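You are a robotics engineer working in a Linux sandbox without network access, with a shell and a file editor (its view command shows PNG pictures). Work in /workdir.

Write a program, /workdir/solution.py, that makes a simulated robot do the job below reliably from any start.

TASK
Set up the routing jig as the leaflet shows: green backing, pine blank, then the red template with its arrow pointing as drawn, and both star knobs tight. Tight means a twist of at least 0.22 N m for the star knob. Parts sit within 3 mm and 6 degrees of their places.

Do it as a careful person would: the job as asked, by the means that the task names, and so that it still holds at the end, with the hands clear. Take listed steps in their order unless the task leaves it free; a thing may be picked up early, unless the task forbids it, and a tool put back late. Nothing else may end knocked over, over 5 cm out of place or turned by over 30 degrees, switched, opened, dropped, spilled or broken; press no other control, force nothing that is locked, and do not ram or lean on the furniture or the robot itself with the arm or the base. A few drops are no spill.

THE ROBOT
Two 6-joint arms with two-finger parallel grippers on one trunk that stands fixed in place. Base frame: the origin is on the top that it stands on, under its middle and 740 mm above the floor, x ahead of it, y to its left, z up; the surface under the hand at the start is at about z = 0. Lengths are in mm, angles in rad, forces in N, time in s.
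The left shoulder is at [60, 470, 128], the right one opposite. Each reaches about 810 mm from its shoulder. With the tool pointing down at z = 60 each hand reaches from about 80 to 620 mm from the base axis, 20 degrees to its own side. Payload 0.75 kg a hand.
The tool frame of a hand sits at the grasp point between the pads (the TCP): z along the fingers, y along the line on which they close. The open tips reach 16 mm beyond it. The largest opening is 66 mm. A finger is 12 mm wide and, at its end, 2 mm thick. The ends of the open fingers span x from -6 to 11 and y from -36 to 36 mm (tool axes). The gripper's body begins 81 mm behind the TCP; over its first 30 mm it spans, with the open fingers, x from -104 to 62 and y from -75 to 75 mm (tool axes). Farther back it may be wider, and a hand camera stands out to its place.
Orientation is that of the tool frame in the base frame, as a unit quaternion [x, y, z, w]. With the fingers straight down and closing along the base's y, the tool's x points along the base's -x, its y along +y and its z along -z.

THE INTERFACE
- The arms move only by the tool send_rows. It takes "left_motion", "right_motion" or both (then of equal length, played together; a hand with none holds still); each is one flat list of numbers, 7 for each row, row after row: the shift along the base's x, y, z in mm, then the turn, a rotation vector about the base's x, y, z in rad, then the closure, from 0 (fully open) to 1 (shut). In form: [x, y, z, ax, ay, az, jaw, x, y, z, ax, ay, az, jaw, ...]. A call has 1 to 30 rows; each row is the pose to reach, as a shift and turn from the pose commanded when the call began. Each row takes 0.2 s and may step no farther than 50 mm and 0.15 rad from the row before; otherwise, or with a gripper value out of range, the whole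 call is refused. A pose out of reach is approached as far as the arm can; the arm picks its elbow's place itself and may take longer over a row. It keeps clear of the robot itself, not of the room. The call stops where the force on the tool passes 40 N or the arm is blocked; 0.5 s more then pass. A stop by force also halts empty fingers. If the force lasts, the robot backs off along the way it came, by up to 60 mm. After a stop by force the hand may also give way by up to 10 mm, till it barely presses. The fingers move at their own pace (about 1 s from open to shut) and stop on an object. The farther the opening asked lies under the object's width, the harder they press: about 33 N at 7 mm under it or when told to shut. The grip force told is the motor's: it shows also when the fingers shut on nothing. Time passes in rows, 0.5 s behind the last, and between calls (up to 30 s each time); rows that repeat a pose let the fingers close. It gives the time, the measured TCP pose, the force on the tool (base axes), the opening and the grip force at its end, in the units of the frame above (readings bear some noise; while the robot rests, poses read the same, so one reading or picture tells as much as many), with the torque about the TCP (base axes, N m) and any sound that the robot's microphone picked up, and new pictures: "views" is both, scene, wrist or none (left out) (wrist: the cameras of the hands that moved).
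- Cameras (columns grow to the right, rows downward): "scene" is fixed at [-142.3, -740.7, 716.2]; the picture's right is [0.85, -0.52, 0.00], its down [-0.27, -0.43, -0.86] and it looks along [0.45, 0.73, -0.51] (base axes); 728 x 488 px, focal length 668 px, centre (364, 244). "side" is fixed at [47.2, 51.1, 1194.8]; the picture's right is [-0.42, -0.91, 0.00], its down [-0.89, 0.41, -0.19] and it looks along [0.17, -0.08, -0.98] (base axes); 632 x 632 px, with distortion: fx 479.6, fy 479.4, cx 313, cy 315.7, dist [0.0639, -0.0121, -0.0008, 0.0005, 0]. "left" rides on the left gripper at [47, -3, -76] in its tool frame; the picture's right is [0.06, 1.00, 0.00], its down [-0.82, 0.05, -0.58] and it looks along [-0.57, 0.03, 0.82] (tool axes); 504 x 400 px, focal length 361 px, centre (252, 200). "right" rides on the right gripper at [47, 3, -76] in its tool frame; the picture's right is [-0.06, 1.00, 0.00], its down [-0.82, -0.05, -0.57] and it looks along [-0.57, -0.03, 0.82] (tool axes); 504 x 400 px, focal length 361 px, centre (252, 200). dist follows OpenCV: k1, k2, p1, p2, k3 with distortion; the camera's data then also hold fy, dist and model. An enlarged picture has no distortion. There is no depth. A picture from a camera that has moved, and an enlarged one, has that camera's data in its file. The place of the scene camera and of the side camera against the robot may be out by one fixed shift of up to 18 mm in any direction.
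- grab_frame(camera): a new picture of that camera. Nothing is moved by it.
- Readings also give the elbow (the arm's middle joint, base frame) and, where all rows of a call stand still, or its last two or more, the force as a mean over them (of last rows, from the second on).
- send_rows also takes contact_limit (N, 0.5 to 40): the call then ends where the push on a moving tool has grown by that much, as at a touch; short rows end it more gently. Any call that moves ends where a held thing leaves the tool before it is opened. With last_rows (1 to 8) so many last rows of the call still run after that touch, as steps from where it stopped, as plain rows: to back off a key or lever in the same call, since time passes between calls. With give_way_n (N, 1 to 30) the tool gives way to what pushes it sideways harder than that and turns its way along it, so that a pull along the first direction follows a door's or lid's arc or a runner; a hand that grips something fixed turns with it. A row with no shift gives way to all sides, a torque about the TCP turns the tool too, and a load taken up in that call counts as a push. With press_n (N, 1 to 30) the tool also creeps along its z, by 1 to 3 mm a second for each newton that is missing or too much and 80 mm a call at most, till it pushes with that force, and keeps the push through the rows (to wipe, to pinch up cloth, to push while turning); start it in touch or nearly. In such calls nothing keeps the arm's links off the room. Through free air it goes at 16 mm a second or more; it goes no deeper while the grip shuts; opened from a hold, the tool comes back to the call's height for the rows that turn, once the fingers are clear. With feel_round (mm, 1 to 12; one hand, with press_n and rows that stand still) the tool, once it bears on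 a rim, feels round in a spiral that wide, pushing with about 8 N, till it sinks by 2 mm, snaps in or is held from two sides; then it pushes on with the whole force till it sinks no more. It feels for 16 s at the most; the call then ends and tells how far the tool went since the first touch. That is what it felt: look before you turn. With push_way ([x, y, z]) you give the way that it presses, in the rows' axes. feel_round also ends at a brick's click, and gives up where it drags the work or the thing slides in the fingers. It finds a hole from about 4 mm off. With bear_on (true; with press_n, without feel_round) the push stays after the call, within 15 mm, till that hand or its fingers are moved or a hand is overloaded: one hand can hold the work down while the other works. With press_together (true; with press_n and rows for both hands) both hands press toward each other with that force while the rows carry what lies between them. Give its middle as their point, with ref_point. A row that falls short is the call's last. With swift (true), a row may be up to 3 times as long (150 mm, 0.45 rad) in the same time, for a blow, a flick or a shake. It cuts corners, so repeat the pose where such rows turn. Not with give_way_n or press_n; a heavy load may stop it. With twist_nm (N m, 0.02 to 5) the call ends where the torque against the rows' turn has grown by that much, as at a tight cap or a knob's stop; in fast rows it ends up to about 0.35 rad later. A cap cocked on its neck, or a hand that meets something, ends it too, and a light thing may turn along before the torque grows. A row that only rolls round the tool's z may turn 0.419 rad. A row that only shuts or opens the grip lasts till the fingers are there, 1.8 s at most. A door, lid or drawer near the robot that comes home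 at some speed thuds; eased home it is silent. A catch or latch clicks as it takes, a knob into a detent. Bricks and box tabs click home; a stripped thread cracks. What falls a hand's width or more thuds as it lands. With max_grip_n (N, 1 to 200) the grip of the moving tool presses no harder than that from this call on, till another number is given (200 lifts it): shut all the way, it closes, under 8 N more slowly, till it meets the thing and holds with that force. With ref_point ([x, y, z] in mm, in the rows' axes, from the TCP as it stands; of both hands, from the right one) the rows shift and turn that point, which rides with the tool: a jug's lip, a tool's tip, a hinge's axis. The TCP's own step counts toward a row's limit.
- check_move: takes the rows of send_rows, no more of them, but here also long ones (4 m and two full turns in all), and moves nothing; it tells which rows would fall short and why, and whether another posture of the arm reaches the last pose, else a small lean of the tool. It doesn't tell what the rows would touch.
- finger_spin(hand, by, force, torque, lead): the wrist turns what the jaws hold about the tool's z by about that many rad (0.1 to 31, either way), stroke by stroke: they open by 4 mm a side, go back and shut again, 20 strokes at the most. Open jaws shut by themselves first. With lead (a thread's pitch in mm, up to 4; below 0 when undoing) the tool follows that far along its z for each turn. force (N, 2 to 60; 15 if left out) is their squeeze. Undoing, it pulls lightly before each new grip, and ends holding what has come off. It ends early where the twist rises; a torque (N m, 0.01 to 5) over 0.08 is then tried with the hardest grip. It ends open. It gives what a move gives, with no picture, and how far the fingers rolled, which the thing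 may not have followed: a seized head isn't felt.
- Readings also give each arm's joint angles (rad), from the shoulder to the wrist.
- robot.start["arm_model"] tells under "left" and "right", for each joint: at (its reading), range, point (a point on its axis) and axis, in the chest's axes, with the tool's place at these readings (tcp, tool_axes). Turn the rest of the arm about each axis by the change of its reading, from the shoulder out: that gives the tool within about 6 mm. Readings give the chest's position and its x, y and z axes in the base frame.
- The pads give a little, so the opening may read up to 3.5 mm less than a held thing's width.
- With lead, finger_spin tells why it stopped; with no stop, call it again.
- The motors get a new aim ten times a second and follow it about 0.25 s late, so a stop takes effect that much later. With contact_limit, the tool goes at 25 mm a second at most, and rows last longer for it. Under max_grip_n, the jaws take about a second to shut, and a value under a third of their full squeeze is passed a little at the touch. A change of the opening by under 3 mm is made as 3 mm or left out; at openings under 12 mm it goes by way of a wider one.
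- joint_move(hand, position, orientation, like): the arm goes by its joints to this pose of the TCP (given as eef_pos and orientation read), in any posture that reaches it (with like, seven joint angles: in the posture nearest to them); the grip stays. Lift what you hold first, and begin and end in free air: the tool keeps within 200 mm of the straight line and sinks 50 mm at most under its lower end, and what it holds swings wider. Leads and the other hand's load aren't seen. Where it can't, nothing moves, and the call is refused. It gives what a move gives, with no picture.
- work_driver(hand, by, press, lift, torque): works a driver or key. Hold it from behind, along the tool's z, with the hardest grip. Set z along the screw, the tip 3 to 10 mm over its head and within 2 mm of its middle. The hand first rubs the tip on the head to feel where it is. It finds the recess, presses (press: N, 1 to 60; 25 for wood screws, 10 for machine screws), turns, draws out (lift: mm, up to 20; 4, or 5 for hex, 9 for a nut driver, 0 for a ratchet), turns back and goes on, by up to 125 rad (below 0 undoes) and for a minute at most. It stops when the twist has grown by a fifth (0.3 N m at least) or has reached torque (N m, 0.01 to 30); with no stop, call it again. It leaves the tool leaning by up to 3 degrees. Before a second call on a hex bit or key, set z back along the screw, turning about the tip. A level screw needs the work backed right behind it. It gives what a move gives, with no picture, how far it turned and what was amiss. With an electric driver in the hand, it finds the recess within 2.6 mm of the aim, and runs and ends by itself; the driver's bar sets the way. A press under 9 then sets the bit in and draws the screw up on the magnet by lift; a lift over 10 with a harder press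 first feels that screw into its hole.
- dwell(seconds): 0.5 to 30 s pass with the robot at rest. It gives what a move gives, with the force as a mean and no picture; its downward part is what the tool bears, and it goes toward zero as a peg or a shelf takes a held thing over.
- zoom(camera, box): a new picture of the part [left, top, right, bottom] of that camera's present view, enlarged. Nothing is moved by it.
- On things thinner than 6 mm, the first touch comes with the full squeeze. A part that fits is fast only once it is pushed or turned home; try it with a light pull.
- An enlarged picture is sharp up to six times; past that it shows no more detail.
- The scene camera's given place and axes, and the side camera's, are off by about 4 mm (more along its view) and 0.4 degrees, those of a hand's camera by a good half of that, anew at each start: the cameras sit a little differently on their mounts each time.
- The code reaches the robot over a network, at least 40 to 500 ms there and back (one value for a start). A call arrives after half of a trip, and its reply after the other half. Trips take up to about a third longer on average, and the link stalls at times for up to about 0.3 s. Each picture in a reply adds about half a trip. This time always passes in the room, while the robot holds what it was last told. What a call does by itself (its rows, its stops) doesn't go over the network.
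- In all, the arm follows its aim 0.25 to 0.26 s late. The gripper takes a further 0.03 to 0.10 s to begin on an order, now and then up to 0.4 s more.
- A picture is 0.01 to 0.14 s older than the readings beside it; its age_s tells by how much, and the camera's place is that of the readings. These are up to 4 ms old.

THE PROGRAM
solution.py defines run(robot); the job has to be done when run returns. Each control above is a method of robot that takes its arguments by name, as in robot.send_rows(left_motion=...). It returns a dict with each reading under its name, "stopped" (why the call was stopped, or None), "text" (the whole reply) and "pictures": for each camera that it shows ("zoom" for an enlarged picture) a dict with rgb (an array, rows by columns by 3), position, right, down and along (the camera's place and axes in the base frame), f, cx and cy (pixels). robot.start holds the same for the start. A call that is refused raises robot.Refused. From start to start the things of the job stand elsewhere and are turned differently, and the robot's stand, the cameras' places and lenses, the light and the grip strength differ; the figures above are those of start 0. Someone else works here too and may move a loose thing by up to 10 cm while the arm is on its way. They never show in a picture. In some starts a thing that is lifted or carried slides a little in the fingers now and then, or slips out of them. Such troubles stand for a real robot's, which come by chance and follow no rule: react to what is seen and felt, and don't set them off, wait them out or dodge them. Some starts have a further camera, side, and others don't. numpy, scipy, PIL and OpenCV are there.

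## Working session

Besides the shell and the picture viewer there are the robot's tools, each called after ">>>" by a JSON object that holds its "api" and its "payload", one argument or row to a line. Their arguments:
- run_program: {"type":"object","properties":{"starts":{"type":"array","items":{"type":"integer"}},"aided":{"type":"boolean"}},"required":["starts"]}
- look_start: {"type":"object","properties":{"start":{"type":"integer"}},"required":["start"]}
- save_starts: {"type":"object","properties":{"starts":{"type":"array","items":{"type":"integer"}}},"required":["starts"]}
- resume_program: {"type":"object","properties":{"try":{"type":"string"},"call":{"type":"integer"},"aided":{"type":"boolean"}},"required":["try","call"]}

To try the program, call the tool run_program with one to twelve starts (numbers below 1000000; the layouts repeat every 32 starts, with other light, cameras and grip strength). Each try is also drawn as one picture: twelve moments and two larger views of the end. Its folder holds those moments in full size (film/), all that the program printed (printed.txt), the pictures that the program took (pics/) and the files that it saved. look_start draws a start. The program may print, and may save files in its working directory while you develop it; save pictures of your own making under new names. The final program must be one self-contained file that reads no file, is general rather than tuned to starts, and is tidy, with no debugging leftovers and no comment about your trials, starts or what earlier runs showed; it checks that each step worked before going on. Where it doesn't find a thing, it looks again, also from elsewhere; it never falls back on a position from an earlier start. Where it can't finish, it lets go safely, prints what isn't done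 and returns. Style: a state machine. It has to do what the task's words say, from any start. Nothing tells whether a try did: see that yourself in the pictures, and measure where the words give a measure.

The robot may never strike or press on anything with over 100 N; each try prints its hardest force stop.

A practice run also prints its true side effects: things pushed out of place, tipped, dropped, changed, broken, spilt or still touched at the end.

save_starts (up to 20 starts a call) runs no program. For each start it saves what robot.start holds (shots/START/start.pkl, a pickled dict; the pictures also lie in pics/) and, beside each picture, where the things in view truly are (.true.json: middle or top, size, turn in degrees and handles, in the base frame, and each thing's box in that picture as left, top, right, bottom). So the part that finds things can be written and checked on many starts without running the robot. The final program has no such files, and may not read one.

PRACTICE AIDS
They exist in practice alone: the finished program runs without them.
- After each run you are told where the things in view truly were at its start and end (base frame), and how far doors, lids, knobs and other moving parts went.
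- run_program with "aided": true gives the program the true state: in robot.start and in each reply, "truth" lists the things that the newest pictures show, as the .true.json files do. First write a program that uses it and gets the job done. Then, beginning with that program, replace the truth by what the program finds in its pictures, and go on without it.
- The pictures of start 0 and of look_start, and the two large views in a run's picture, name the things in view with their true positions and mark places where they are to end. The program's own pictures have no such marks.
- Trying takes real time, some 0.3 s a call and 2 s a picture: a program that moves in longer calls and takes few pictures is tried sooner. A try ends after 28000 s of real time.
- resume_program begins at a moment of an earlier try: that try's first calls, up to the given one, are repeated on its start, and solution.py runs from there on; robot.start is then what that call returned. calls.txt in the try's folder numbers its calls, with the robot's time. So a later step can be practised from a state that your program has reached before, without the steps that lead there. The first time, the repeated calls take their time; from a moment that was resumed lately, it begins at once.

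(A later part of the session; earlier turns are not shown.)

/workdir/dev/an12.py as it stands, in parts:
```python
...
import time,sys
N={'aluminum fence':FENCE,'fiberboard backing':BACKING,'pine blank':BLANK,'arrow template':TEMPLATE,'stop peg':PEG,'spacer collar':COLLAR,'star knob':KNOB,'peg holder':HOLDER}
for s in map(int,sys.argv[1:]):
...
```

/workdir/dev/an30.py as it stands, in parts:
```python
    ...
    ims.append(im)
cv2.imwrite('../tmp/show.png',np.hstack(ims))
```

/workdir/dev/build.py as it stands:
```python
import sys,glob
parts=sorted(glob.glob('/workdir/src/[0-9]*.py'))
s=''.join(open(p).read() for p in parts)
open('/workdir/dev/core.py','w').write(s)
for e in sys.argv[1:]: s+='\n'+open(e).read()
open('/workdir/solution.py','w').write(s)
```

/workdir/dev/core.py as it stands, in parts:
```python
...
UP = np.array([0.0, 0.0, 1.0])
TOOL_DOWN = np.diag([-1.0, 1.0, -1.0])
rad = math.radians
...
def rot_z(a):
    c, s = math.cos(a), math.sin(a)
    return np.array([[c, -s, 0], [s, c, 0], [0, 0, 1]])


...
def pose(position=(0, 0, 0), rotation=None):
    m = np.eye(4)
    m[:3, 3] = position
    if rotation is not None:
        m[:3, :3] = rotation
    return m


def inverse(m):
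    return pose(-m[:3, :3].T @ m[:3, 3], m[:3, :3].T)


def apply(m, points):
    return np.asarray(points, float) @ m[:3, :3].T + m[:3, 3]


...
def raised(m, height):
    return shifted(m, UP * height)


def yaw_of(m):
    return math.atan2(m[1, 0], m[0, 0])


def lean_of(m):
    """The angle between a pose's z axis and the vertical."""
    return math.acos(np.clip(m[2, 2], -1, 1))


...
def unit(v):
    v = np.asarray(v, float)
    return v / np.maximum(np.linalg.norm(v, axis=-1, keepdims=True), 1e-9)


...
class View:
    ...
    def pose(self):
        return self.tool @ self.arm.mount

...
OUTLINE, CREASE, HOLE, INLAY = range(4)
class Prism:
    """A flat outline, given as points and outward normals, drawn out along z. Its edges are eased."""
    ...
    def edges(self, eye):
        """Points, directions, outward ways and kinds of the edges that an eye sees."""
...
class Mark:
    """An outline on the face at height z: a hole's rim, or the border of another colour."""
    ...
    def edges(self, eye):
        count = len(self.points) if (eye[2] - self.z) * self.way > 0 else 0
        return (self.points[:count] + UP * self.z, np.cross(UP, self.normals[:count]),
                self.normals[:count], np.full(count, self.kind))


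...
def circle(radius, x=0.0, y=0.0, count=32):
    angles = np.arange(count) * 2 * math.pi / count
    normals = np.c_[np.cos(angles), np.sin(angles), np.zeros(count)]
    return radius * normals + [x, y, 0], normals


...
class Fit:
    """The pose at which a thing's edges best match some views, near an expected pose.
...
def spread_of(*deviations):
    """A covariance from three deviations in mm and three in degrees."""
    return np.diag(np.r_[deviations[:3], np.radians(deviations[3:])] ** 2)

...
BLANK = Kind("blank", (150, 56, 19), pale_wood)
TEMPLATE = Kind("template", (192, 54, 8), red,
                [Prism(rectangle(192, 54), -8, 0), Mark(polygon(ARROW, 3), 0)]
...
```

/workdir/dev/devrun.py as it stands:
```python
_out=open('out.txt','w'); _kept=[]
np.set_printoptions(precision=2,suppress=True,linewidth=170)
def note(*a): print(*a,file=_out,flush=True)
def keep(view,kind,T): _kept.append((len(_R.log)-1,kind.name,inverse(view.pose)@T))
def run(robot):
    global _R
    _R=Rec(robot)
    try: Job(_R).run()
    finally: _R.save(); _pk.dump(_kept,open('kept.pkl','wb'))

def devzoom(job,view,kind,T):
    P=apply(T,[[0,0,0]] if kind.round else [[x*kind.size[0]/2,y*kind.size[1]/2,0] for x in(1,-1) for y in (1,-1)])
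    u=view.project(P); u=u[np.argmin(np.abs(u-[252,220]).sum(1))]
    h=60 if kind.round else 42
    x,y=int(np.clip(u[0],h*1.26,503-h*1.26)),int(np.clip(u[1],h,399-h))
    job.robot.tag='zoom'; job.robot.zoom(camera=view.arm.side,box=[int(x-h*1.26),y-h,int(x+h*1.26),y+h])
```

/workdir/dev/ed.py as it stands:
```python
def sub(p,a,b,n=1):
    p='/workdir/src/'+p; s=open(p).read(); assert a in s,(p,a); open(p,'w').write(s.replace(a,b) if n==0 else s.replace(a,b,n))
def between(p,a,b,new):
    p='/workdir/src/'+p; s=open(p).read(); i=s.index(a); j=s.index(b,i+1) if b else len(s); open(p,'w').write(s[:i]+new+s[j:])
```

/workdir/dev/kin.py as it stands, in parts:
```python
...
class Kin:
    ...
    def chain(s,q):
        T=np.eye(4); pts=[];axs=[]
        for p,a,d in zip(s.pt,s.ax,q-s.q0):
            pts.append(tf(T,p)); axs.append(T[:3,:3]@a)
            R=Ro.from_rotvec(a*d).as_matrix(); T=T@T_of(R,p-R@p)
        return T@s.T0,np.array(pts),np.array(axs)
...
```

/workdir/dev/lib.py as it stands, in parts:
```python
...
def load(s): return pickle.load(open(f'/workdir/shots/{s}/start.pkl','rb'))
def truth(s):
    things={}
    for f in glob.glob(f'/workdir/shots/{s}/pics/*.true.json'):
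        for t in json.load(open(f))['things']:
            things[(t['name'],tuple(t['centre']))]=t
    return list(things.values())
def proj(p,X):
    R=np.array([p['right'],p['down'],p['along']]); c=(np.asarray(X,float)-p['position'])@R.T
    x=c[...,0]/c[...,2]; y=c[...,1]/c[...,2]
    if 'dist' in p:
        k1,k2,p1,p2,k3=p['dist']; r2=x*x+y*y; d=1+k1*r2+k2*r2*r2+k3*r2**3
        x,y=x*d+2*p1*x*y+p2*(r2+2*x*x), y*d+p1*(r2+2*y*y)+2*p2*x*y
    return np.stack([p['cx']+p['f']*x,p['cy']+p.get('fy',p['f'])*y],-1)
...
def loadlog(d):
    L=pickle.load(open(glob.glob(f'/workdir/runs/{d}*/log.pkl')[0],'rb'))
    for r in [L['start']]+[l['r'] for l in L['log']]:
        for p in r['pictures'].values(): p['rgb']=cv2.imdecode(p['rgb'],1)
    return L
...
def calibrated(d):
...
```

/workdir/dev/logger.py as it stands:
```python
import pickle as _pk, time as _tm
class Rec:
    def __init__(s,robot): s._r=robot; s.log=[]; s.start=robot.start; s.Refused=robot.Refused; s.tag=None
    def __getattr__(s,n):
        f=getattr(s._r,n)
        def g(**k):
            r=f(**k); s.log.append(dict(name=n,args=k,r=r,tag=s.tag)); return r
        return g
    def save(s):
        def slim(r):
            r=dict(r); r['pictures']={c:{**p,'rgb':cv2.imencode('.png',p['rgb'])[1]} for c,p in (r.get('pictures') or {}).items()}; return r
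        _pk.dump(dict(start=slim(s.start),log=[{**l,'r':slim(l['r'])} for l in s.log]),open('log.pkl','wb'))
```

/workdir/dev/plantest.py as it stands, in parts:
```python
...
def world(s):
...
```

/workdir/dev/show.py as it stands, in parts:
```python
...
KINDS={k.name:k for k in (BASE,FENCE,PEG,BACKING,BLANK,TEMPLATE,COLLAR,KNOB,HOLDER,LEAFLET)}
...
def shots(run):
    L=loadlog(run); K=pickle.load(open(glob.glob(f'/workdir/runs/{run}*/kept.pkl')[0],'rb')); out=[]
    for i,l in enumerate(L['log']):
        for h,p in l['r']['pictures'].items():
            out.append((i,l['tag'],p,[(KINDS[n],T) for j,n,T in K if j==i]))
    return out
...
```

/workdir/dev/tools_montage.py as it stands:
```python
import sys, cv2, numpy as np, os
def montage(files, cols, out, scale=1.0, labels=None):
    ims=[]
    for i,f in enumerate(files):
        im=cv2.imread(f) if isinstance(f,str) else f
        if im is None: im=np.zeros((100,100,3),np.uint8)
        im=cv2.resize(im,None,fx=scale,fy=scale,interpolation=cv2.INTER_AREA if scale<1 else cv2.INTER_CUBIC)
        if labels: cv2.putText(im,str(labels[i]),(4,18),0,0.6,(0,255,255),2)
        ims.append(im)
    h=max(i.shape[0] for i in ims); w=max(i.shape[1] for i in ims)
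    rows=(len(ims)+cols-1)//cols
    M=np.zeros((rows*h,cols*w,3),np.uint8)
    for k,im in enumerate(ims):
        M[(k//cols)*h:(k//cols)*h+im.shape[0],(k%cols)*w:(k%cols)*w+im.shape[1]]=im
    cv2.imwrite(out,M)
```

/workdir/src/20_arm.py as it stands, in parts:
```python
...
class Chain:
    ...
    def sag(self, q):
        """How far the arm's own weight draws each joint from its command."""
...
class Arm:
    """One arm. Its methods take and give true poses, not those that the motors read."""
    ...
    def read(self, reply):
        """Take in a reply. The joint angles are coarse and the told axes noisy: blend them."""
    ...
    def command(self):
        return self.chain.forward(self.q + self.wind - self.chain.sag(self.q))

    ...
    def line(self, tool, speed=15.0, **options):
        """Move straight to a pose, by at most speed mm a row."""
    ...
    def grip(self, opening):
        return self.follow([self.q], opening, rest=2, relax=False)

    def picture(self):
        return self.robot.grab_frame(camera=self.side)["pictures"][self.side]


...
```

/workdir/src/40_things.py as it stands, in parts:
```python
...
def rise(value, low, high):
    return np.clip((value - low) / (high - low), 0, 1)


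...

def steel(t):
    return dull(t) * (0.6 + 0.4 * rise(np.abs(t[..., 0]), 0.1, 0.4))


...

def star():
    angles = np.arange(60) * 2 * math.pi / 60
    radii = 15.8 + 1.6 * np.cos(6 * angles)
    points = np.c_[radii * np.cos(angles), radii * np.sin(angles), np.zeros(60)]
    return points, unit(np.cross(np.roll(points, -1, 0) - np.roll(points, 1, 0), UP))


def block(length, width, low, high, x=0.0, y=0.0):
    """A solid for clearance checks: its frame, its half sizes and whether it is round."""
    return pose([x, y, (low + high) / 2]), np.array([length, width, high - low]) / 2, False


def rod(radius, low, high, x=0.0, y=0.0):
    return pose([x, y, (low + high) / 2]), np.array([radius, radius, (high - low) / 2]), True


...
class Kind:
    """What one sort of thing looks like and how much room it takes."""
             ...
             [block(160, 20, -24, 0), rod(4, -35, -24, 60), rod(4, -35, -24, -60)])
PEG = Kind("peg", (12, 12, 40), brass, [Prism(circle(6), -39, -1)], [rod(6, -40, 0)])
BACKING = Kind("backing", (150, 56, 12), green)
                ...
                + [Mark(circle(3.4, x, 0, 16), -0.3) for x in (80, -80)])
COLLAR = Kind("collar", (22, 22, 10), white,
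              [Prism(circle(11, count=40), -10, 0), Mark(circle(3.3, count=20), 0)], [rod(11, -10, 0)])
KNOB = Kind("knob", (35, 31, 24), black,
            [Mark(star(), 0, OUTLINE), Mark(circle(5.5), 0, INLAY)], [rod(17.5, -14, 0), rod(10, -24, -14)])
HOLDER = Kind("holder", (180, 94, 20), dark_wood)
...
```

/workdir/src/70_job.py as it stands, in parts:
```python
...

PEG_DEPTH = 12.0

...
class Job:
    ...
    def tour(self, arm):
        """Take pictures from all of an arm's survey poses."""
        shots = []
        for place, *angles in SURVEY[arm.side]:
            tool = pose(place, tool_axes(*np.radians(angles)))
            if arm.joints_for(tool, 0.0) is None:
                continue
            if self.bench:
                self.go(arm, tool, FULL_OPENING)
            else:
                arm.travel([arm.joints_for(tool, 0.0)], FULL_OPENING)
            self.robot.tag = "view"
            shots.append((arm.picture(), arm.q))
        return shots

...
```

View /workdir/tmp/show.png

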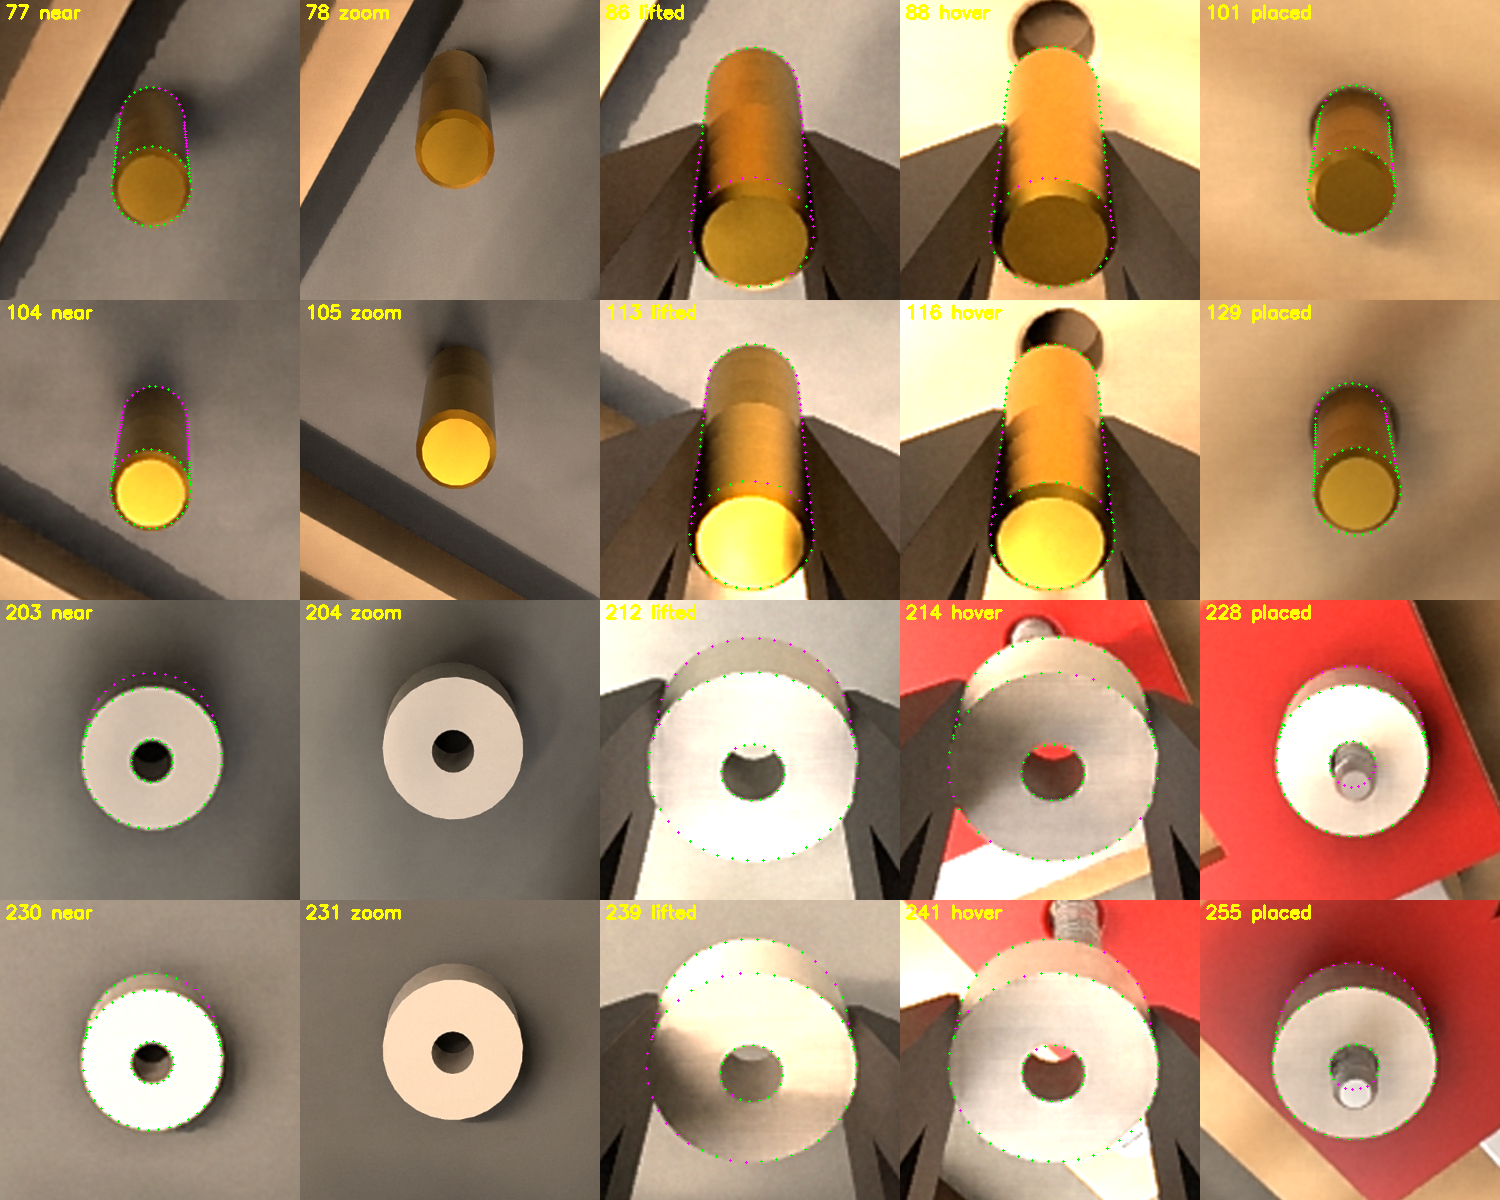

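```bash
cd /workdir/dev && python3 - <<'E'
from ed import *
sub('70_job.py','PEG_DEPTH = 12.0','PEG_DEPTH = 14.0')
between('40_things.py','def star():','def block(','''def star():
    """The outline of a knob's six lobes."""
    lobe = [(-30, 13.6), (-21, 14.6), (-12, 16.2), (-6, 17.4), (0, 18.0), (6, 17.4), (12, 16.2), (21, 14.6)]
    corners = np.array([rot_z(rad(turn + angle))[:, 0] * radius for turn in range(0, 360, 60) for angle, radius in lobe])
    following = np.roll(corners, -1, 0)
    return (corners + following) / 2, unit(np.cross(following - corners, UP))


''')
sub('40_things.py','[Mark(star(), 0, OUTLINE), Mark(circle(5.5), 0, INLAY)], [rod(17.5, -14, 0), rod(10, -24, -14)])','[Prism(star(), -12, 0, 1.0), Mark(circle(5.03), 0, INLAY)], [rod(18, -12, 0), rod(10, -24, -12)])')
sub('40_things.py','KNOB = Kind("knob", (35, 31, 24)','KNOB = Kind("knob", (36, 32, 24)')
sub('40_things.py','brass, [Prism(circle(6), -39, -1)], [rod(6, -40, 0)])','''brass,
           [Prism(circle(6), -39, -1), Mark(circle(5), 0, CREASE), Mark(circle(5), -40, CREASE, -1)], [rod(6, -40, 0)])''')
sub('40_things.py','''def steel(t):''','''def ivory(t):
    return (1 - rise(np.hypot(t[..., 1], t[..., 2]), 0.2, 0.32)) * rise(t[..., 0], -0.6, 0.1)


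def steel(t):''')
sub('40_things.py','COLLAR = Kind("collar", (22, 22, 10), white,','COLLAR = Kind("collar", (22, 22, 10), ivory,')
E
cd .. && python3 dev/build.py dev/logger.py dev/devrun.py && cd dev && cat > refit.py <<'E'
from show import *
run=sys.argv[1]; names=sys.argv[2].split(',')
C,arms,V=calibrated(run); L=loadlog(run); K=pickle.load(open(glob.glob(f'/workdir/runs/{run}*/kept.pkl')[0],'rb'))
idx=[i for i,l in enumerate(L['log']) for h in l['r']['pictures']]; assert len(idx)==len(V)
for j,n,T in K:
    if n in names:
        v=V[idx.index(j)]; kind=KINDS[n]; W=v.pose@T
        sp=spread_of(2,2,3,1,1,8 if kind is KNOB else 1)
        f=Fit(kind,W,sp,[v],tries=60)
        print(j,v.tag,n,'world',f.pose[:3,3],'inbase',(inverse(C.base)@f.pose)[:3,3],'tool',(inverse(v.tool)@f.pose)[:3,3],'lean %.1f s%.2f n%.2f m%.1f'%(lean_of(f.pose)*57.3,f.support,f.seen,f.merit))
E
python3 refit.py 016 knob,peg,collar
```

```text
77 near peg world [471.93 270.97  41.48] inbase [84.5  25.3  23.48] tool [ 5.69 -3.34 57.41] lean 0.2 s0.77 n1.00 m16.7
86 lifted peg world [472.95 271.25  83.93] inbase [85.52 25.58 65.93] tool [ 4.19  0.23 -2.4 ] lean 0.7 s0.77 n0.49 m9.3
88 hover peg world [352.16 290.14  78.03] inbase [-35.24  44.63  60.03] tool [ 4.23  0.13 -2.48] lean 0.3 s0.86 n0.50 m13.7
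97 down peg world [353.27 290.38  42.62] inbase [-34.13  44.87  24.62] tool [ 3.42  0.   -1.76] lean 4.9 s0.69 n0.43 m7.8
101 placed peg world [352.32 289.97  46.  ] inbase [-35.08  44.46  28.  ] tool [ 7.45  4.3  41.63] lean 2.5 s0.85 n1.00 m20.2
104 near peg world [488.31 192.01  40.46] inbase [100.77 -53.68  22.46] tool [ 2.7  -3.61 55.01] lean 0.2 s0.68 n1.00 m18.7
113 lifted peg world [488.07 192.04  83.6 ] inbase [100.53 -53.66  65.6 ] tool [ 3.25 -0.04 -3.91] lean 0.6 s0.75 n0.45 m10.1
116 hover peg world [350.08 199.79  76.99] inbase [-37.45 -45.71  58.99] tool [ 3.08 -0.   -3.74] lean 0.5 s1.00 n0.46 m16.0
125 down peg world [353.18 199.18  42.34] inbase [-34.35 -46.33  24.34] tool [ 1.68  0.02 -1.59] lean 5.7 s0.94 n0.41 m11.9
129 placed peg world [353.27 199.63  43.39] inbase [-34.26 -45.88  25.39] tool [ 6.42  1.55 45.21] lean 3.6 s0.92 n1.00 m26.5
203 near collar world [278.37 145.56  11.4 ] inbase [-109.24  -99.85   -6.6 ] tool [ 5.23 -1.44 66.45] lean 0.8 s0.82 n1.00 m20.6
212 lifted collar world [279.35 144.68  52.26] inbase [-108.25 -100.72   34.26] tool [2.46 0.02 6.18] lean 0.8 s0.95 n0.65 m12.2
214 hover collar world [387.98 327.94  99.79] inbase [ 0.63 82.38 81.79] tool [2.45 0.02 6.19] lean 0.4 s0.87 n0.65 m9.4
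224 down collar world [387.15 324.95  67.37] inbase [-0.21 79.39 49.37] tool [2.6  0.06 5.69] lean 0.9 s0.31 n0.65 m0.4
228 placed collar world [386.58 324.95  68.58] inbase [-0.78 79.39 50.58] tool [ 6.76 -2.75 53.36] lean 0.5 s0.82 n1.00 m21.0
230 near collar world [411.46 496.57  10.24] inbase [ 24.34 250.98  -7.76] tool [ 3.19  0.61 64.95] lean 0.3 s0.94 n1.00 m24.9
239 lifted collar world [410.55 497.02  52.35] inbase [ 23.43 251.43  34.35] tool [3.49 0.01 7.34] lean 0.2 s0.73 n0.71 m9.8
241 hover collar world [387.91 161.85 100.96] inbase [  0.33 -83.71  82.96] tool [3.37 0.01 7.65] lean 0.4 s0.88 n0.71 m13.7
251 down collar world [387.37 165.71  67.71] inbase [ -0.21 -79.85  49.71] tool [3.28 0.05 7.7 ] lean 0.7 s0.50 n0.71 m4.1
255 placed collar world [387.54 166.31  69.12] inbase [ -0.04 -79.24  51.12] tool [-6.14  2.8  32.91] lean 0.1 s0.81 n1.00 m20.7
259 near knob world [230.   448.1   23.81] inbase [-157.19  202.77    5.81] tool [-1.99  2.38 52.73] lean 1.7 s0.81 n1.00 m22.5
268 lifted knob world [227.74 447.39  64.86] inbase [-159.44  202.05   46.86] tool [ 1.54 -0.06  1.22] lean 2.8 s0.90 n0.62 m15.6
270 hover knob world [381.83 327.22 117.58] inbase [-5.53 81.67 99.58] tool [ 1.33 -0.05  1.58] lean 1.1 s0.66 n0.62 m11.5
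277 down knob world [386.8  325.32  96.35] inbase [-0.56 79.76 78.35] tool [-0.18 -0.01  4.1 ] lean 8.6 s0.68 n0.78 m11.8
289 placed knob world [387.4  325.48  91.62] inbase [ 0.04 79.92 73.62] tool [ 4.93 -0.41 24.71] lean 2.4 s0.75 n1.00 m21.9
292 near knob world [257.42 322.35  27.39] inbase [-129.94   76.98    9.39] tool [-0.06 -1.17 49.08] lean 0.9 s0.91 n1.00 m28.4
300 lifted knob world [258.59 320.74  65.73] inbase [-128.78   75.37   47.73] tool [-0.08  0.02  1.14] lean 2.3 s0.77 n0.68 m14.3
302 hover knob world [386.76 166.22 119.47] inbase [ -0.82 -79.34 101.47] tool [-0.86  0.04  2.4 ] lean 2.1 s0.63 n0.75 m11.6
307 down knob world [389.2  164.84  95.63] inbase [  1.62 -80.71  77.63] tool [-2.01  0.06  3.14] lean 2.1 s0.65 n0.80 m9.4
319 placed knob world [387.92 165.94  91.98] inbase [  0.34 -79.62  73.98] tool [ 6.19 -0.4  19.1 ] lean 2.2 s0.70 n1.00 m22.4
```

```bash
cd /workdir/dev && cat > an31.py <<'E'
from show import *
run='016'
C,arms,V=calibrated(run); L=loadlog(run); K=pickle.load(open(glob.glob(f'/workdir/runs/{run}*/kept.pkl')[0],'rb'))
idx=[i for i,l in enumerate(L['log']) for h in l['r']['pictures']]
for j,n,T in K:
    if n in ('backing','blank','template'):
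        v=V[idx.index(j)]; kind=KINDS[n]; W=v.pose@T
        for e in (0,0.6,1.2):
            kind.edges[0].ease=e
            f=Fit(kind,W,spread_of(2,2,2,1,1,1),[v],tries=60)
            print(j,v.tag,n,e,'world',f.pose[:3,3],'inbase',(inverse(C.base)@f.pose)[:3,3],'tool',(inverse(v.tool)@f.pose)[:3,3],'s%.2f n%.2f m%.1f'%(f.support,f.seen,f.merit))
for t in truth(0):
    if t['name'] in('pine blank','fiberboard backing','arrow template'): print(t['name'],t['centre'],t['size'])
E
python3 an31.py
```

```text
131 near backing 0 world [541.21 512.32  11.11] inbase [154.11 266.55  -6.89] tool [ 4.51  0.14 68.53] s0.95 n0.62 m18.4
131 near backing 0.6 world [541.12 512.33  11.44] inbase [154.02 266.56  -6.56] tool [ 4.59  0.14 68.18] s0.95 n0.62 m18.8
131 near backing 1.2 world [541.02 512.34  11.79] inbase [153.92 266.57  -6.21] tool [ 4.68  0.14 67.84] s0.97 n0.62 m18.8
139 lifted backing 0 world [541.62 511.77  53.21] inbase [154.53 266.    35.21] tool [ 2.94 -0.07  6.25] s1.00 n0.59 m19.3
139 lifted backing 0.6 world [541.37 511.79  53.61] inbase [154.27 266.01  35.61] tool [ 3.19 -0.08  5.85] s0.98 n0.59 m19.2
139 lifted backing 1.2 world [541.15 511.79  54.02] inbase [154.06 266.02  36.02] tool [ 3.41 -0.09  5.43] s0.98 n0.59 m19.2
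142 hover backing 0 world [386.15 245.89  98.8 ] inbase [-1.32  0.34 80.8 ] tool [3.01 0.04 6.05] s0.92 n0.59 m19.1
142 hover backing 0.6 world [386.14 246.14  99.19] inbase [-1.32  0.58 81.19] tool [3.25 0.04 5.65] s0.93 n0.59 m19.2
142 hover backing 1.2 world [386.15 246.3   99.61] inbase [-1.31  0.75 81.61] tool [3.41 0.05 5.23] s0.93 n0.59 m19.4
151 down backing 0 world [386.53 245.43  53.31] inbase [-0.94 -0.13 35.31] tool [3.03 0.01 6.06] s0.95 n0.59 m19.6
151 down backing 0.6 world [386.53 245.63  53.72] inbase [-0.93  0.07 35.72] tool [3.23 0.01 5.66] s0.95 n0.59 m19.8
151 down backing 1.2 world [386.53 245.87  54.13] inbase [-0.94  0.32 36.13] tool [3.47 0.01 5.25] s0.97 n0.59 m19.9
155 placed backing 0 world [386.83 245.13  28.65] inbase [-0.64 -0.43 10.65] tool [ 2.4  -0.85 91.55] s0.94 n0.62 m21.0
155 placed backing 0.6 world [386.84 245.07  29.  ] inbase [-0.63 -0.49 11.  ] tool [ 2.34 -0.85 91.21] s0.94 n0.62 m20.7
155 placed backing 1.2 world [386.84 245.07  29.34] inbase [-0.63 -0.49 11.34] tool [ 2.34 -0.84 90.86] s0.94 n0.62 m20.7
157 near blank 0 world [305.21 -65.59  20.72] inbase [ -82.69 -311.04    2.72] tool [23.15  0.26 63.77] s1.00 n0.53 m18.7
157 near blank 0.6 world [305.23 -65.59  21.08] inbase [ -82.67 -311.04    3.08] tool [23.17  0.26 63.42] s1.00 n0.53 m18.7
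157 near blank 1.2 world [305.26 -65.59  21.46] inbase [ -82.64 -311.04    3.46] tool [23.2   0.27 63.03] s1.00 n0.53 m18.6
166 lifted blank 0 world [305.74 -65.68  71.21] inbase [ -82.16 -311.13   53.21] tool [21.94  0.08 -1.63] s1.00 n0.48 m17.1
166 lifted blank 0.6 world [305.94 -65.67  71.62] inbase [ -81.97 -311.12   53.62] tool [22.13  0.08 -2.05] s0.98 n0.48 m16.3
166 lifted blank 1.2 world [306.17 -65.66  72.01] inbase [ -81.74 -311.1    54.01] tool [22.36  0.07 -2.44] s0.96 n0.47 m15.7
169 hover blank 0 world [385.32 247.11 108.17] inbase [-2.15  1.56 90.17] tool [22.37  0.01 -1.85] s0.96 n0.47 m13.7
169 hover blank 0.6 world [385.32 247.32 108.59] inbase [-2.15  1.77 90.59] tool [22.58  0.01 -2.28] s0.94 n0.47 m13.2
169 hover blank 1.2 world [385.3  247.52 109.  ] inbase [-2.17  1.97 91.  ] tool [22.78 -0.01 -2.69] s0.94 n0.46 m12.2
176 down blank 0 world [385.98 245.55  57.3 ] inbase [-1.48 -0.   39.3 ] tool [22.05 -0.01 -1.84] s0.98 n0.48 m14.0
176 down blank 0.6 world [385.99 245.82  57.71] inbase [-1.48  0.26 39.71] tool [22.31 -0.   -2.25] s0.96 n0.47 m13.1
176 down blank 1.2 world [385.98 246.04  58.12] inbase [-1.49  0.48 40.12] tool [22.52 -0.02 -2.66] s0.96 n0.47 m12.8
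180 placed blank 0 world [386.35 245.47  48.12] inbase [-1.12 -0.09 30.12] tool [22.8   2.45 69.95] s0.91 n0.53 m12.2
180 placed blank 0.6 world [386.34 245.5   48.5 ] inbase [-1.12 -0.06 30.5 ] tool [22.82  2.43 69.56] s0.93 n0.53 m12.1
180 placed blank 1.2 world [386.34 245.51  48.85] inbase [-1.13 -0.04 30.85] tool [22.84  2.42 69.21] s0.93 n0.53 m12.1
182 near template 0 world [374.1  423.54  18.57] inbase [-13.12 178.     0.57] tool [ 4.44 -1.55 61.45] s1.00 n0.64 m55.8
182 near template 0.6 world [374.11 423.54  18.52] inbase [-13.11 178.     0.52] tool [ 4.44 -1.55 61.51] s1.00 n0.64 m55.5
182 near template 1.2 world [374.12 423.54  18.45] inbase [-13.1  178.     0.45] tool [ 4.43 -1.55 61.58] s1.00 n0.64 m54.9
190 lifted template 0 world [370.94 424.04  58.99] inbase [-16.28 178.5   40.99] tool [ 5.87 -0.16  7.74] s0.90 n0.63 m44.9
190 lifted template 0.6 world [370.87 424.05  59.05] inbase [-16.35 178.51  41.05] tool [ 5.93 -0.15  7.67] s0.90 n0.63 m46.0
190 lifted template 1.2 world [370.77 424.06  59.16] inbase [-16.45 178.52  41.16] tool [ 6.03 -0.15  7.57] s0.89 n0.63 m45.2
192 hover template 0 world [386.26 245.05  99.27] inbase [-1.21 -0.5  81.27] tool [ 5.66 -0.07  8.14] s0.92 n0.63 m47.1
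192 hover template 0.6 world [386.25 245.1   99.31] inbase [-1.21 -0.45 81.31] tool [ 5.71 -0.08  8.09] s0.93 n0.63 m47.1
192 hover template 1.2 world [386.26 245.16  99.37] inbase [-1.21 -0.39 81.37] tool [ 5.77 -0.07  8.03] s0.92 n0.63 m47.2
197 down template 0 world [388.08 245.55  57.83] inbase [ 0.61 -0.   39.83] tool [ 5.72 -0.05  8.09] s0.91 n0.63 m46.8
197 down template 0.6 world [388.08 245.62  57.89] inbase [ 0.61  0.06 39.89] tool [ 5.79 -0.05  8.03] s0.91 n0.63 m47.3
197 down template 1.2 world [388.08 245.69  57.97] inbase [ 0.61  0.14 39.97] tool [ 5.86 -0.05  7.95] s0.91 n0.63 m47.3
201 placed template 0 world [387.85 246.16  58.79] inbase [ 0.39  0.6  40.79] tool [ 8.36 -4.24 63.86] s0.90 n0.63 m46.5
201 placed template 0.6 world [387.86 246.38  59.27] inbase [ 0.39  0.82 41.27] tool [ 8.58 -4.23 63.38] s0.90 n0.63 m46.8
201 placed template 1.2 world [387.86 246.43  59.32] inbase [ 0.4   0.87 41.32] tool [ 8.63 -4.23 63.33] s0.93 n0.63 m48.1
fiberboard backing [541.0, 512.0, 6.0] [150.0, 56.0, 12.0]
pine blank [306.0, -65.0, 10.0] [150.0, 56.0, 19.0]
arrow template [374.0, 423.0, 16.0] [192.0, 54.0, 8.0]
```

```bash
cd /workdir/dev && grep -n "shut\|felt\|feel" ../runs/016*/out.txt | cut -c1-200 | tail -8; python3 - <<'E'
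from lib import *
C,arms,V=calibrated('016')
a=arms['left']; print(a.chain.sign, a.chain.limits)
open('state016.py','w').write('OFF=np.array(%r)\nBASEP=np.array(%r)\nMOUNT=np.array(%r)\nGREY=np.array(%r)\n'%(a.offset.tolist(),C.base.tolist(),a.mount.tolist(),a.grey.tolist()))
L=loadlog('016')
for i in (276,277,278): print(L['log'][i]['name'],L['log'][i]['r']['text'][:900])
E
grep calib ../runs/016*/out.txt
```

```text
217:feel stopped in row 1 (left hand): it sank and bears again, or is held from two sides; the commanded pose is now the measured one
218:felt [-0.03 -0.73 -0.52] [-1.  0.  6.]
231:shut 20.9 [-0.27  0.09  1.16  0.02  0.32 -0.03]
247:felt [-0.5   0.37  0.97] [ 2. -0.  7.]
260:shut 31.0 [-1.15  0.85  0.17  0.07 -0.29 -0.26]
273:felt [ 1.57 -1.41  1.16] [6. 1. 9.]
381:shut 31.0 [0.03 0.37 0.47 0.03 0.07 0.23]
392:felt [ 2.8  -1.82  0.78] [ 1. -2.  8.]
-1.0 [[-3.05  3.05]
 [-1.82  1.22]
 [ 0.03  3.11]
 [-3.05  3.05]
 [-1.83  2.2 ]
 [-3.05  3.05]]
send_rows time: 450.7
left_eef_pos: [387.3, 324.8, 101.1]
left_orientation: [0.236, 0.971, -0.005, 0.022]
left_force: [5.5, 0.7, 9.2]
left_mean force: [-0.42, 1.05, 8.66]
left_wrist_torque: [0.2, 0.05, -0.01]
left_grip_width: 31.0
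left_grip_force: 33.1
left_joint angles: [0.415, 0.054, 0.0, 1.941, 0.003, 1.101, -0.063]
left_elbow: [129.1, 438.9, 423.9]
right_eef_pos: [293.6, -375.2, 308.8]
right_orientation: [0.011, 1.0, -0.022, 0.003]
right_force: [0.4, 0.0, 0.2]
right_mean force: [0.0, 0.01, 0.01]
right_wrist_torque: [-0.01, 0.01, 0.0]
right_grip_width: 65.9
right_grip_force: 0.1
right_joint angles: [0.419, -0.312, 0.0, 1.625, -0.044, 1.841, 0.428]
right_elbow: [26.9, -484.9, 432.0]
left joints allow a turn about the tool's z of: [2.967, -2.967]
the left tool went since the first touch: [0.1, -1.1, -0.7]
chest position: [0.1, 0.1, 127.9]
chest axes: [[1.0, 0.0, 0.0001], [0.0, 1.0, 0.0001], [-0.0
grab_frame taken
finger_spin time: 516.8
left_eef_pos: [390.9, 325.1, 89.6]
left_orientation: [0.997, 0.072, 0.0, 0.009]
left_force: [-1.0, -0.6, -1.3]
left_mean force: [-0.78, 0.18, -0.72]
left_wrist_torque: [-0.03, 0.01, 0.1]
left_grip_width: 48.2
left_grip_force: 0.1
left_joint angles: [0.405, 0.101, 0.0, 1.92, 0.016, 1.11, -2.599]
left_elbow: [143.1, 435.0, 420.1]
right_eef_pos: [293.6, -375.2, 308.8]
right_orientation: [0.011, 1.0, -0.022, 0.003]
right_force: [-0.3, -0.3, 0.1]
right_mean force: [-0.15, 0.0, 0.13]
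right_wrist_torque: [-0.01, 0.01, 0.0]
right_grip_width: 65.9
right_grip_force: 0.0
right_joint angles: [0.419, -0.312, 0.0, 1.625, -0.044, 1.841, 0.428]
right_elbow: [26.9, -484.9, 432.0]
chest position: [0.1, 0.1, 127.9]
chest axes: [[1.0, 0.0, 0.0], [0.0, 1.0, 0.0], [0.0, 0.0, 1.0]]
fingers rolled: 18.326
strokes: 7
calib [387.5 245.6] 13 [0.   0.01 0.01 0.   0.   0.01] [0.   0.01 0.01 0.   0.   0.  ]
```

```bash
cd /workdir/dev && cat state016.py > exp9.py && cat >> exp9.py <<'E'
_out=open('out.txt','w')
np.set_printoptions(precision=2,suppress=True,linewidth=170)
def note(*a): print(*a,file=_out,flush=True)
def run(robot):
    R=Rec(robot); now=robot.start
    import glob
    L=_pk.load(open(glob.glob('/workdir/runs/016*/log.pkl')[0],'rb')); R.start=L['start']
    arm=Arm(R,'left'); arm.offset=OFF; arm.mount=MOUNT; arm.read(now); arm.opening=0; arm.wind=arm.chain.sag(arm.q)*1.0
    R.start=now
    stud=apply(BASEP,[0,80,0])
    def say(t):
        r=arm.reply; note(t,'t',r['time'],'q5 %.3f'%arm.q[5],'pos',arm.tool[:3,3]-stud,'lean %.1f'%(lean_of(arm.tool@pose(rotation=TOOL_DOWN))*57.3),'w',arm.width,'g',r['left_grip_force'],'F',arm.force,'T',r['left_wrist_torque'],r['stopped'],[l for l in r['text'].split('\n') if 'sound' in l or 'heard' in l])
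    def roll(angle,opening,step=0.41,**o):
        n=math.ceil(abs(angle)/step); axis=arm.command[:3,2]; jaw=1-opening/66
        rows=[0,0,0,0,0,0,jaw]*(opening!=arm.opening)+[v for t in np.arange(1,n+1)/n for v in (0,0,0,*(axis*angle*t),jaw)]
        arm.read(R.send_rows(left_motion=[float(v) for v in rows],views='none',**o)); arm.opening=opening
    try:
        say('start')
        arm.line(raised(arm.tool,-1.5),pressing=True); say('press')
        z0=arm.tool[2,3]; turned=0; spin=math.pi*5/3
        for k in range(14):
            q=arm.q[5]; roll(q+2.75,0 if k==0 else 28,twist_nm=0.15); turned+=q-arm.q[5]; say('turn %.2f'%turned)
            if arm.reply['stopped']: break
            roll(-spin,44); say('back')
            tool=pose([*stud[:2],z0-turned/6.283],rot_z(yaw_of(arm.tool))@np.diag([1,-1,-1.]))
            arm.wind=np.clip(arm.wind,-arm.play,arm.play); arm.line(tool); say('aim')
        R.tag='x'; arm.picture()
        arm.grip(0); say('shut')
        for k in range(14):
            if arm.q[5]<-2.9: break
            roll(0.06,0,0.03); say('small')
            if abs(arm.reply['left_wrist_torque'][2])>0.7: break
        arm.picture()
        arm.grip(44); say('open'); arm.line(raised(arm.tool,40)); arm.picture()
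    finally: R.save()
E
cd .. && python3 dev/build.py dev/logger.py dev/exp9.py; ls runs | tail -3
```

```text
014_start0
015_start0
016_start0
```

>>> {"api": "resume_program", "payload": {
  "try": "016_start0",
  "call": 277
}}

```text
start 0: the program ran to its end; ended at 542 s after 44 calls; force stops 0; side effects: none; picture: runs/017_start0/film.png
truly, at the start (base frame, mm): aluminum fence middle [166.0, 99.0, 18.0], turned -113.0 degrees; fiberboard backing middle [541.0, 512.0, 6.0], turned -5.0 degrees; pine blank middle [306.0, -65.0, 10.0], turned -179.0 degrees; arrow template middle [374.0, 423.0, 16.0], turned -6.0 degrees; stop peg middle [472.0, 271.0, 20.0], turned 157.0 degrees; spacer collar middle [279.0, 145.0, 5.0], turned -176.0 degrees; stop peg middle [489.0, 192.0, 20.0], turned 24.0 degrees; spacer collar middle [412.0, 496.0, 5.0], turned 138.0 degrees; star knob middle [230.0, 448.0, 12.0], turned 61.0 degrees; star knob middle [259.0, 321.0, 12.0], turned -114.0 degrees; thumb nut middle [424.0, -401.0, 149.0], turned -90.0 degrees; lantern roof middle [378.0, -355.0, 165.0], turned -90.0 degrees; amber pane middle [378.0, -401.0, 78.0], turned 0.0 degrees; thumb nut middle [332.0, -309.0, 149.0], turned -90.0 degrees; amber pane middle [332.0, -355.0, 78.0], turned -90.0 degrees; amber pane middle [378.0, -309.0, 78.0], turned -180.0 degrees
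truly, at the end (base frame, mm): aluminum fence middle [426.0, 245.0, 25.0], turned -90.0 degrees; fiberboard backing middle [387.0, 246.0, 24.0], turned -90.0 degrees; pine blank middle [387.0, 246.0, 40.0], turned -90.0 degrees; arrow template middle [388.0, 245.0, 53.0], turned -90.0 degrees; stop peg middle [353.0, 290.0, 24.0], turned -123.0 degrees; spacer collar middle [389.0, 324.0, 62.0], turned -145.0 degrees; stop peg middle [353.0, 200.0, 24.0], turned 129.0 degrees; spacer collar middle [388.0, 166.0, 62.0], turned 94.0 degrees; star knob middle [388.0, 325.0, 79.0], turned 173.0 degrees; star knob middle [259.0, 321.0, 12.0], turned -114.0 degrees; template rest middle [374.0, 423.0, 6.0], turned -6.0 degrees; thumb nut middle [332.0, -309.0, 149.0], turned -90.0 degrees; lantern roof middle [378.0, -355.0, 165.0], turned -90.0 degrees; thumb nut middle [424.0, -401.0, 149.0], turned -90.0 degrees; amber pane middle [332.0, -355.0, 78.0], turned -90.0 degrees; amber pane middle [378.0, -401.0, 78.0], turned 0.0 degrees
```

```bash
cd /workdir; cut -c1-260 runs/017*/out.txt
```

```text
start t 450.7 q5 -0.063 pos [-0.83 -0.2  82.45] lean 3.2 w 31.0 g 33.3 F [5.3 1.  9.1] T [0.15, 0.08, -0.01] None []
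press t 451.9 q5 -0.061 pos [-0.91 -0.09 82.6 ] lean 3.3 w 31.0 g 32.8 F [ 4.  -1.2  3.4] T [0.04, 0.06, 0.0] None []
turn 2.65 t 453.9 q5 -2.710 pos [-1.54 -0.41 81.49] lean 3.9 w 31.0 g 32.4 F [ 5.8  0.4 -1. ] T [-0.38, 0.06, 0.11] None []
back t 458.0 q5 2.505 pos [-5.73 -2.09 79.54] lean 3.4 w 44.3 g 0.8 F [ 1.6  0.8 -0.7] T [-0.02, -0.04, -0.03] None []
aim t 459.2 q5 2.489 pos [-1.43 -0.58 84.53] lean 0.2 w 43.9 g 0.1 F [-1.6  0.  -0.9] T [0.03, -0.06, -0.01] None []
turn 7.87 t 463.0 q5 -2.730 pos [-0.95 -0.5  84.45] lean 0.2 w 31.7 g 18.0 F [-0.7  0.5 -0.5] T [-0.18, -0.02, 0.08] None []
back t 466.6 q5 2.478 pos [-0.08  0.01 84.8 ] lean 0.3 w 43.6 g 0.1 F [-0.4 -0.1 -0.5] T [0.03, 0.05, -0.04] None []
aim t 467.8 q5 2.484 pos [-0.53 -0.3  80.96] lean 0.5 w 43.6 g 0.1 F [-0.6  0.1 -0.4] T [0.0, -0.01, 0.0] None []
turn 13.08 t 472.6 q5 -2.733 pos [-0.15 -0.77 80.27] lean 0.3 w 31.3 g 15.5 F [-0.6  0.   0.3] T [0.01, -0.07, 0.03] None []
back t 476.2 q5 2.480 pos [-0.56 -1.79 81.39] lean 0.3 w 44.3 g 0.0 F [-0.1 -0.7  0.3] T [0.04, -0.02, -0.06] None []
aim t 477.4 q5 2.487 pos [ 0.45  0.83 80.33] lean 0.2 w 44.3 g 0.0 F [ 0.9 -0.7 -0.5] T [0.03, 0.04, 0.02] None []
turn 18.30 t 481.0 q5 -2.731 pos [-1.02 -0.14 79.62] lean 0.5 w 31.3 g 16.2 F [-1.  -1.6  0.8] T [0.03, 0.07, 0.11] None []
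back t 484.6 q5 2.466 pos [ 0.51 -0.04 80.9 ] lean 0.7 w 44.3 g 0.1 F [ 0.2 -0.2  0.3] T [-0.05, 0.0, -0.02] None []
aim t 486.0 q5 2.494 pos [ 0.06  2.75 77.98] lean 0.1 w 44.3 g 0.0 F [-0.1  0.2 -0.7] T [-0.01, -0.05, -0.02] None []
turn 23.53 t 489.9 q5 -2.737 pos [-2.61 -0.31 77.7 ] lean 0.4 w 31.3 g 15.5 F [-2.9  0.8  0.1] T [-0.19, -0.09, 0.11] None []
back t 493.6 q5 2.464 pos [ 1.82  1.88 79.27] lean 0.6 w 44.3 g 0.0 F [ 0.9 -0.3  0.3] T [-0.05, -0.02, -0.04] None []
aim t 494.8 q5 2.494 pos [-1.37  0.98 76.55] lean 0.1 w 44.3 g 0.1 F [ 2.5 -1.1 -1.6] T [-0.02, 0.01, 0.03] None []
turn 28.77 t 498.8 q5 -2.744 pos [-2.24 -0.23 75.82] lean 1.0 w 31.3 g 16.2 F [ 1.7 -1.3 -0.9] T [-0.22, -0.14, 0.09] None []
back t 502.4 q5 2.480 pos [-4.64  2.78 75.98] lean 0.7 w 44.3 g 0.1 F [-2.   1.8 -1.2] T [-0.02, -0.02, 0.0] None []
aim t 503.6 q5 2.489 pos [-1.91 -0.02 76.29] lean 0.4 w 44.3 g 0.0 F [-1.6  0.4 -1.9] T [0.0, -0.03, -0.01] None []
turn 33.99 t 507.6 q5 -2.731 pos [-1.73 -0.45 75.81] lean 0.5 w 31.3 g 15.8 F [-1.   0.8  0.8] T [0.14, -0.13, 0.1] None []
back t 511.2 q5 2.475 pos [-2.59 -0.91 76.1 ] lean 0.7 w 44.3 g 0.0 F [ 0.3  0.5 -0.5] T [0.04, -0.01, -0.08] None []
aim t 512.5 q5 2.487 pos [ 3.44 -0.42 77.85] lean 0.6 w 44.3 g 0.1 F [ 0.8 -0.3  0.5] T [0.01, 0.0, 0.0] None []
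turn 39.21 t 516.1 q5 -2.735 pos [ 1.51 -0.53 76.91] lean 0.3 w 31.3 g 15.3 F [ 1.2 -1.1 -0.5] T [0.23, -0.02, 0.02] None []
back t 519.7 q5 2.470 pos [ 1.21 -2.06 78.35] lean 0.5 w 44.3 g 0.0 F [0.1 0.3 0.4] T [0.08, -0.01, -0.03] None []
aim t 520.9 q5 2.485 pos [ 2.11  0.17 76.16] lean 0.4 w 44.3 g 0.0 F [ 0.9 -1.1  0.2] T [-0.02, -0.05, -0.03] None []
turn 41.78 t 524.4 q5 -0.079 pos [ 0.49 -0.7  75.74] lean 0.4 w 31.3 g 15.6 F [ 0.5 -0.2  1. ] T [0.08, -0.05, -0.23] stopped in row 8 (left hand): the torque grew by the amount asked; the commanded pose is now the measured one []
shut t 525.8 q5 -0.068 pos [ 0.46 -0.69 75.59] lean 0.4 w 31.0 g 31.7 F [-1.1  0.8  3.5] T [0.09, 0.04, -0.15] None []
small t 526.8 q5 -0.099 pos [ 0.46 -0.69 75.59] lean 0.4 w 31.0 g 32.2 F [-0.7  0.1  3.3] T [0.22, 0.18, 0.27] None []
small t 527.8 q5 -0.161 pos [ 0.49 -0.65 75.59] lean 0.5 w 31.0 g 32.0 F [-0.7 -0.6  5. ] T [-0.09, 0.4, 0.28] None []
small t 528.8 q5 -0.215 pos [ 0.49 -0.64 75.59] lean 0.5 w 31.0 g 31.7 F [-1.1 -0.8  4. ] T [-0.11, 0.44, 0.33] None []
small t 529.8 q5 -0.278 pos [ 0.33 -0.72 75.7 ] lean 0.5 w 31.0 g 32.1 F [ 0.  -0.2  3.3] T [0.02, 0.41, 0.3] None []
small t 530.8 q5 -0.332 pos [ 0.32 -0.73 75.7 ] lean 0.5 w 31.0 g 31.8 F [ 1.3 -0.6  1.9] T [-0.02, 0.4, 0.44] None []
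small t 531.8 q5 -0.393 pos [ 0.39 -0.76 75.65] lean 0.5 w 31.0 g 32.1 F [-0.3  0.2  3.9] T [-0.07, 0.45, 0.44] None []
small t 532.8 q5 -0.450 pos [ 0.38 -0.87 75.66] lean 0.5 w 31.0 g 31.9 F [-0.6 -1.   3.1] T [-0.03, 0.38, 0.46] None []
small t 533.9 q5 -0.510 pos [ 0.25 -0.73 75.61] lean 0.6 w 31.0 g 32.0 F [ 0.6 -0.6  2.2] T [-0.03, 0.42, 0.5] None []
small t 534.9 q5 -0.572 pos [ 0.25 -0.73 75.61] lean 0.6 w 31.0 g 32.1 F [ 0.3 -0.7  1.4] T [0.04, 0.33, 0.54] None []
small t 535.9 q5 -0.630 pos [ 0.26 -0.74 75.62] lean 0.6 w 31.0 g 32.1 F [-0.3 -1.   1.4] T [0.05, 0.36, 0.64] None []
small t 536.9 q5 -0.686 pos [ 0.25 -0.73 75.54] lean 0.6 w 31.0 g 32.0 F [-1.4 -0.6  3.2] T [0.03, 0.36, 0.65] None []
small t 537.9 q5 -0.747 pos [ 0.25 -0.73 75.54] lean 0.6 w 31.0 g 31.8 F [-1.8 -1.   4.5] T [0.07, 0.32, 0.73] None []
open t 539.9 q5 -0.750 pos [ 0.17 -0.74 75.53] lean 0.6 w 43.9 g 0.1 F [-0.8 -0.1  0.1] T [0.01, -0.01, -0.03] None []
```

```bash
cd /workdir/dev && ls ../shots | tr '\n' ' '; cat > an32.py <<'E'
from plantest import *
ims=[]
for s in range(32):
    B,arms=world(s); T=B.things[0].pose; P=load(s)['pictures']; best=None
    x,y=np.meshgrid(np.arange(-210,210,1.7),np.arange(148,-148,-1.7))
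    X=apply(T,np.dstack([y,-x,0*x]))
    for c,p in P.items():
        uv=proj(p,X); h,w=p['rgb'].shape[:2]
        R=np.array(p['along']); ok=((X-p['position'])@R>50)&(uv[...,0]>0)&(uv[...,0]<w)&(uv[...,1]>0)&(uv[...,1]<h)
        area=abs(cv2.contourArea(np.float32([uv[0,0],uv[0,-1],uv[-1,-1],uv[-1,0]])))*ok.mean()**4
        if best is None or area>best[0]: best=(area,cv2.remap(p['rgb'],*np.float32(np.moveaxis(uv,-1,0)),cv2.INTER_CUBIC),c)
    im=best[1][...,::-1].copy(); cv2.putText(im,f'{s} {best[2]}',(3,14),0,.5,(255,0,0),2); ims.append(im)
while len(ims)%6: ims.append(ims[0]*0)
cv2.imwrite('../tmp/show.png',np.vstack([np.hstack(ims[i:i+6]) for i in range(0,len(ims),6)]))
E
python3 an32.py; grep -il "crack" ../runs/017*/* 2>/dev/null; python3 - <<'E'
from lib import *
L=loadlog('017')
for l in L['log'][-8:-5]: print([x for x in l['r']['text'].split('\n') if not x.startswith(('left_','right_','chest'))], list(l['r'].keys()))
E
```

```text
0 1 10 11 12 13 14 15 16 17 18 19 2 20 21 22 23 24 25 26 27 28 29 3 30 31 4 5 6 7 8 9 ['time: 534.9', "left joints allow a turn about the tool's z of: [2.443, -3.665]"] ['stopped', 'text', 'time', 'left_eef_pos', 'left_orientation', 'left_force', 'left_wrist_torque', 'left_grip_width', 'left_grip_force', 'left_joint angles', 'left_elbow', 'right_eef_pos', 'right_orientation', 'right_force', 'right_wrist_torque', 'right_grip_width', 'right_grip_force', 'right_joint angles', 'right_elbow', "left joints allow a turn about the tool's z of", 'chest position', 'chest axes', 'pictures']
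['time: 535.9', "left joints allow a turn about the tool's z of: [2.269, -3.665]"] ['stopped', 'text', 'time', 'left_eef_pos', 'left_orientation', 'left_force', 'left_wrist_torque', 'left_grip_width', 'left_grip_force', 'left_joint angles', 'left_elbow', 'right_eef_pos', 'right_orientation', 'right_force', 'right_wrist_torque', 'right_grip_width', 'right_grip_force', 'right_joint angles', 'right_elbow', "left joints allow a turn about the tool's z of", 'chest position', 'chest axes', 'pictures']
['time: 536.9', "left joints allow a turn about the tool's z of: [2.269, -3.665]"] ['stopped', 'text', 'time', 'left_eef_pos', 'left_orientation', 'left_force', 'left_wrist_torque', 'left_grip_width', 'left_grip_force', 'left_joint angles', 'left_elbow', 'right_eef_pos', 'right_orientation', 'right_force', 'right_wrist_torque', 'right_grip_width', 'right_grip_force', 'right_joint angles', 'right_elbow', "left joints allow a turn about the tool's z of", 'chest position', 'chest axes', 'pictures']
```

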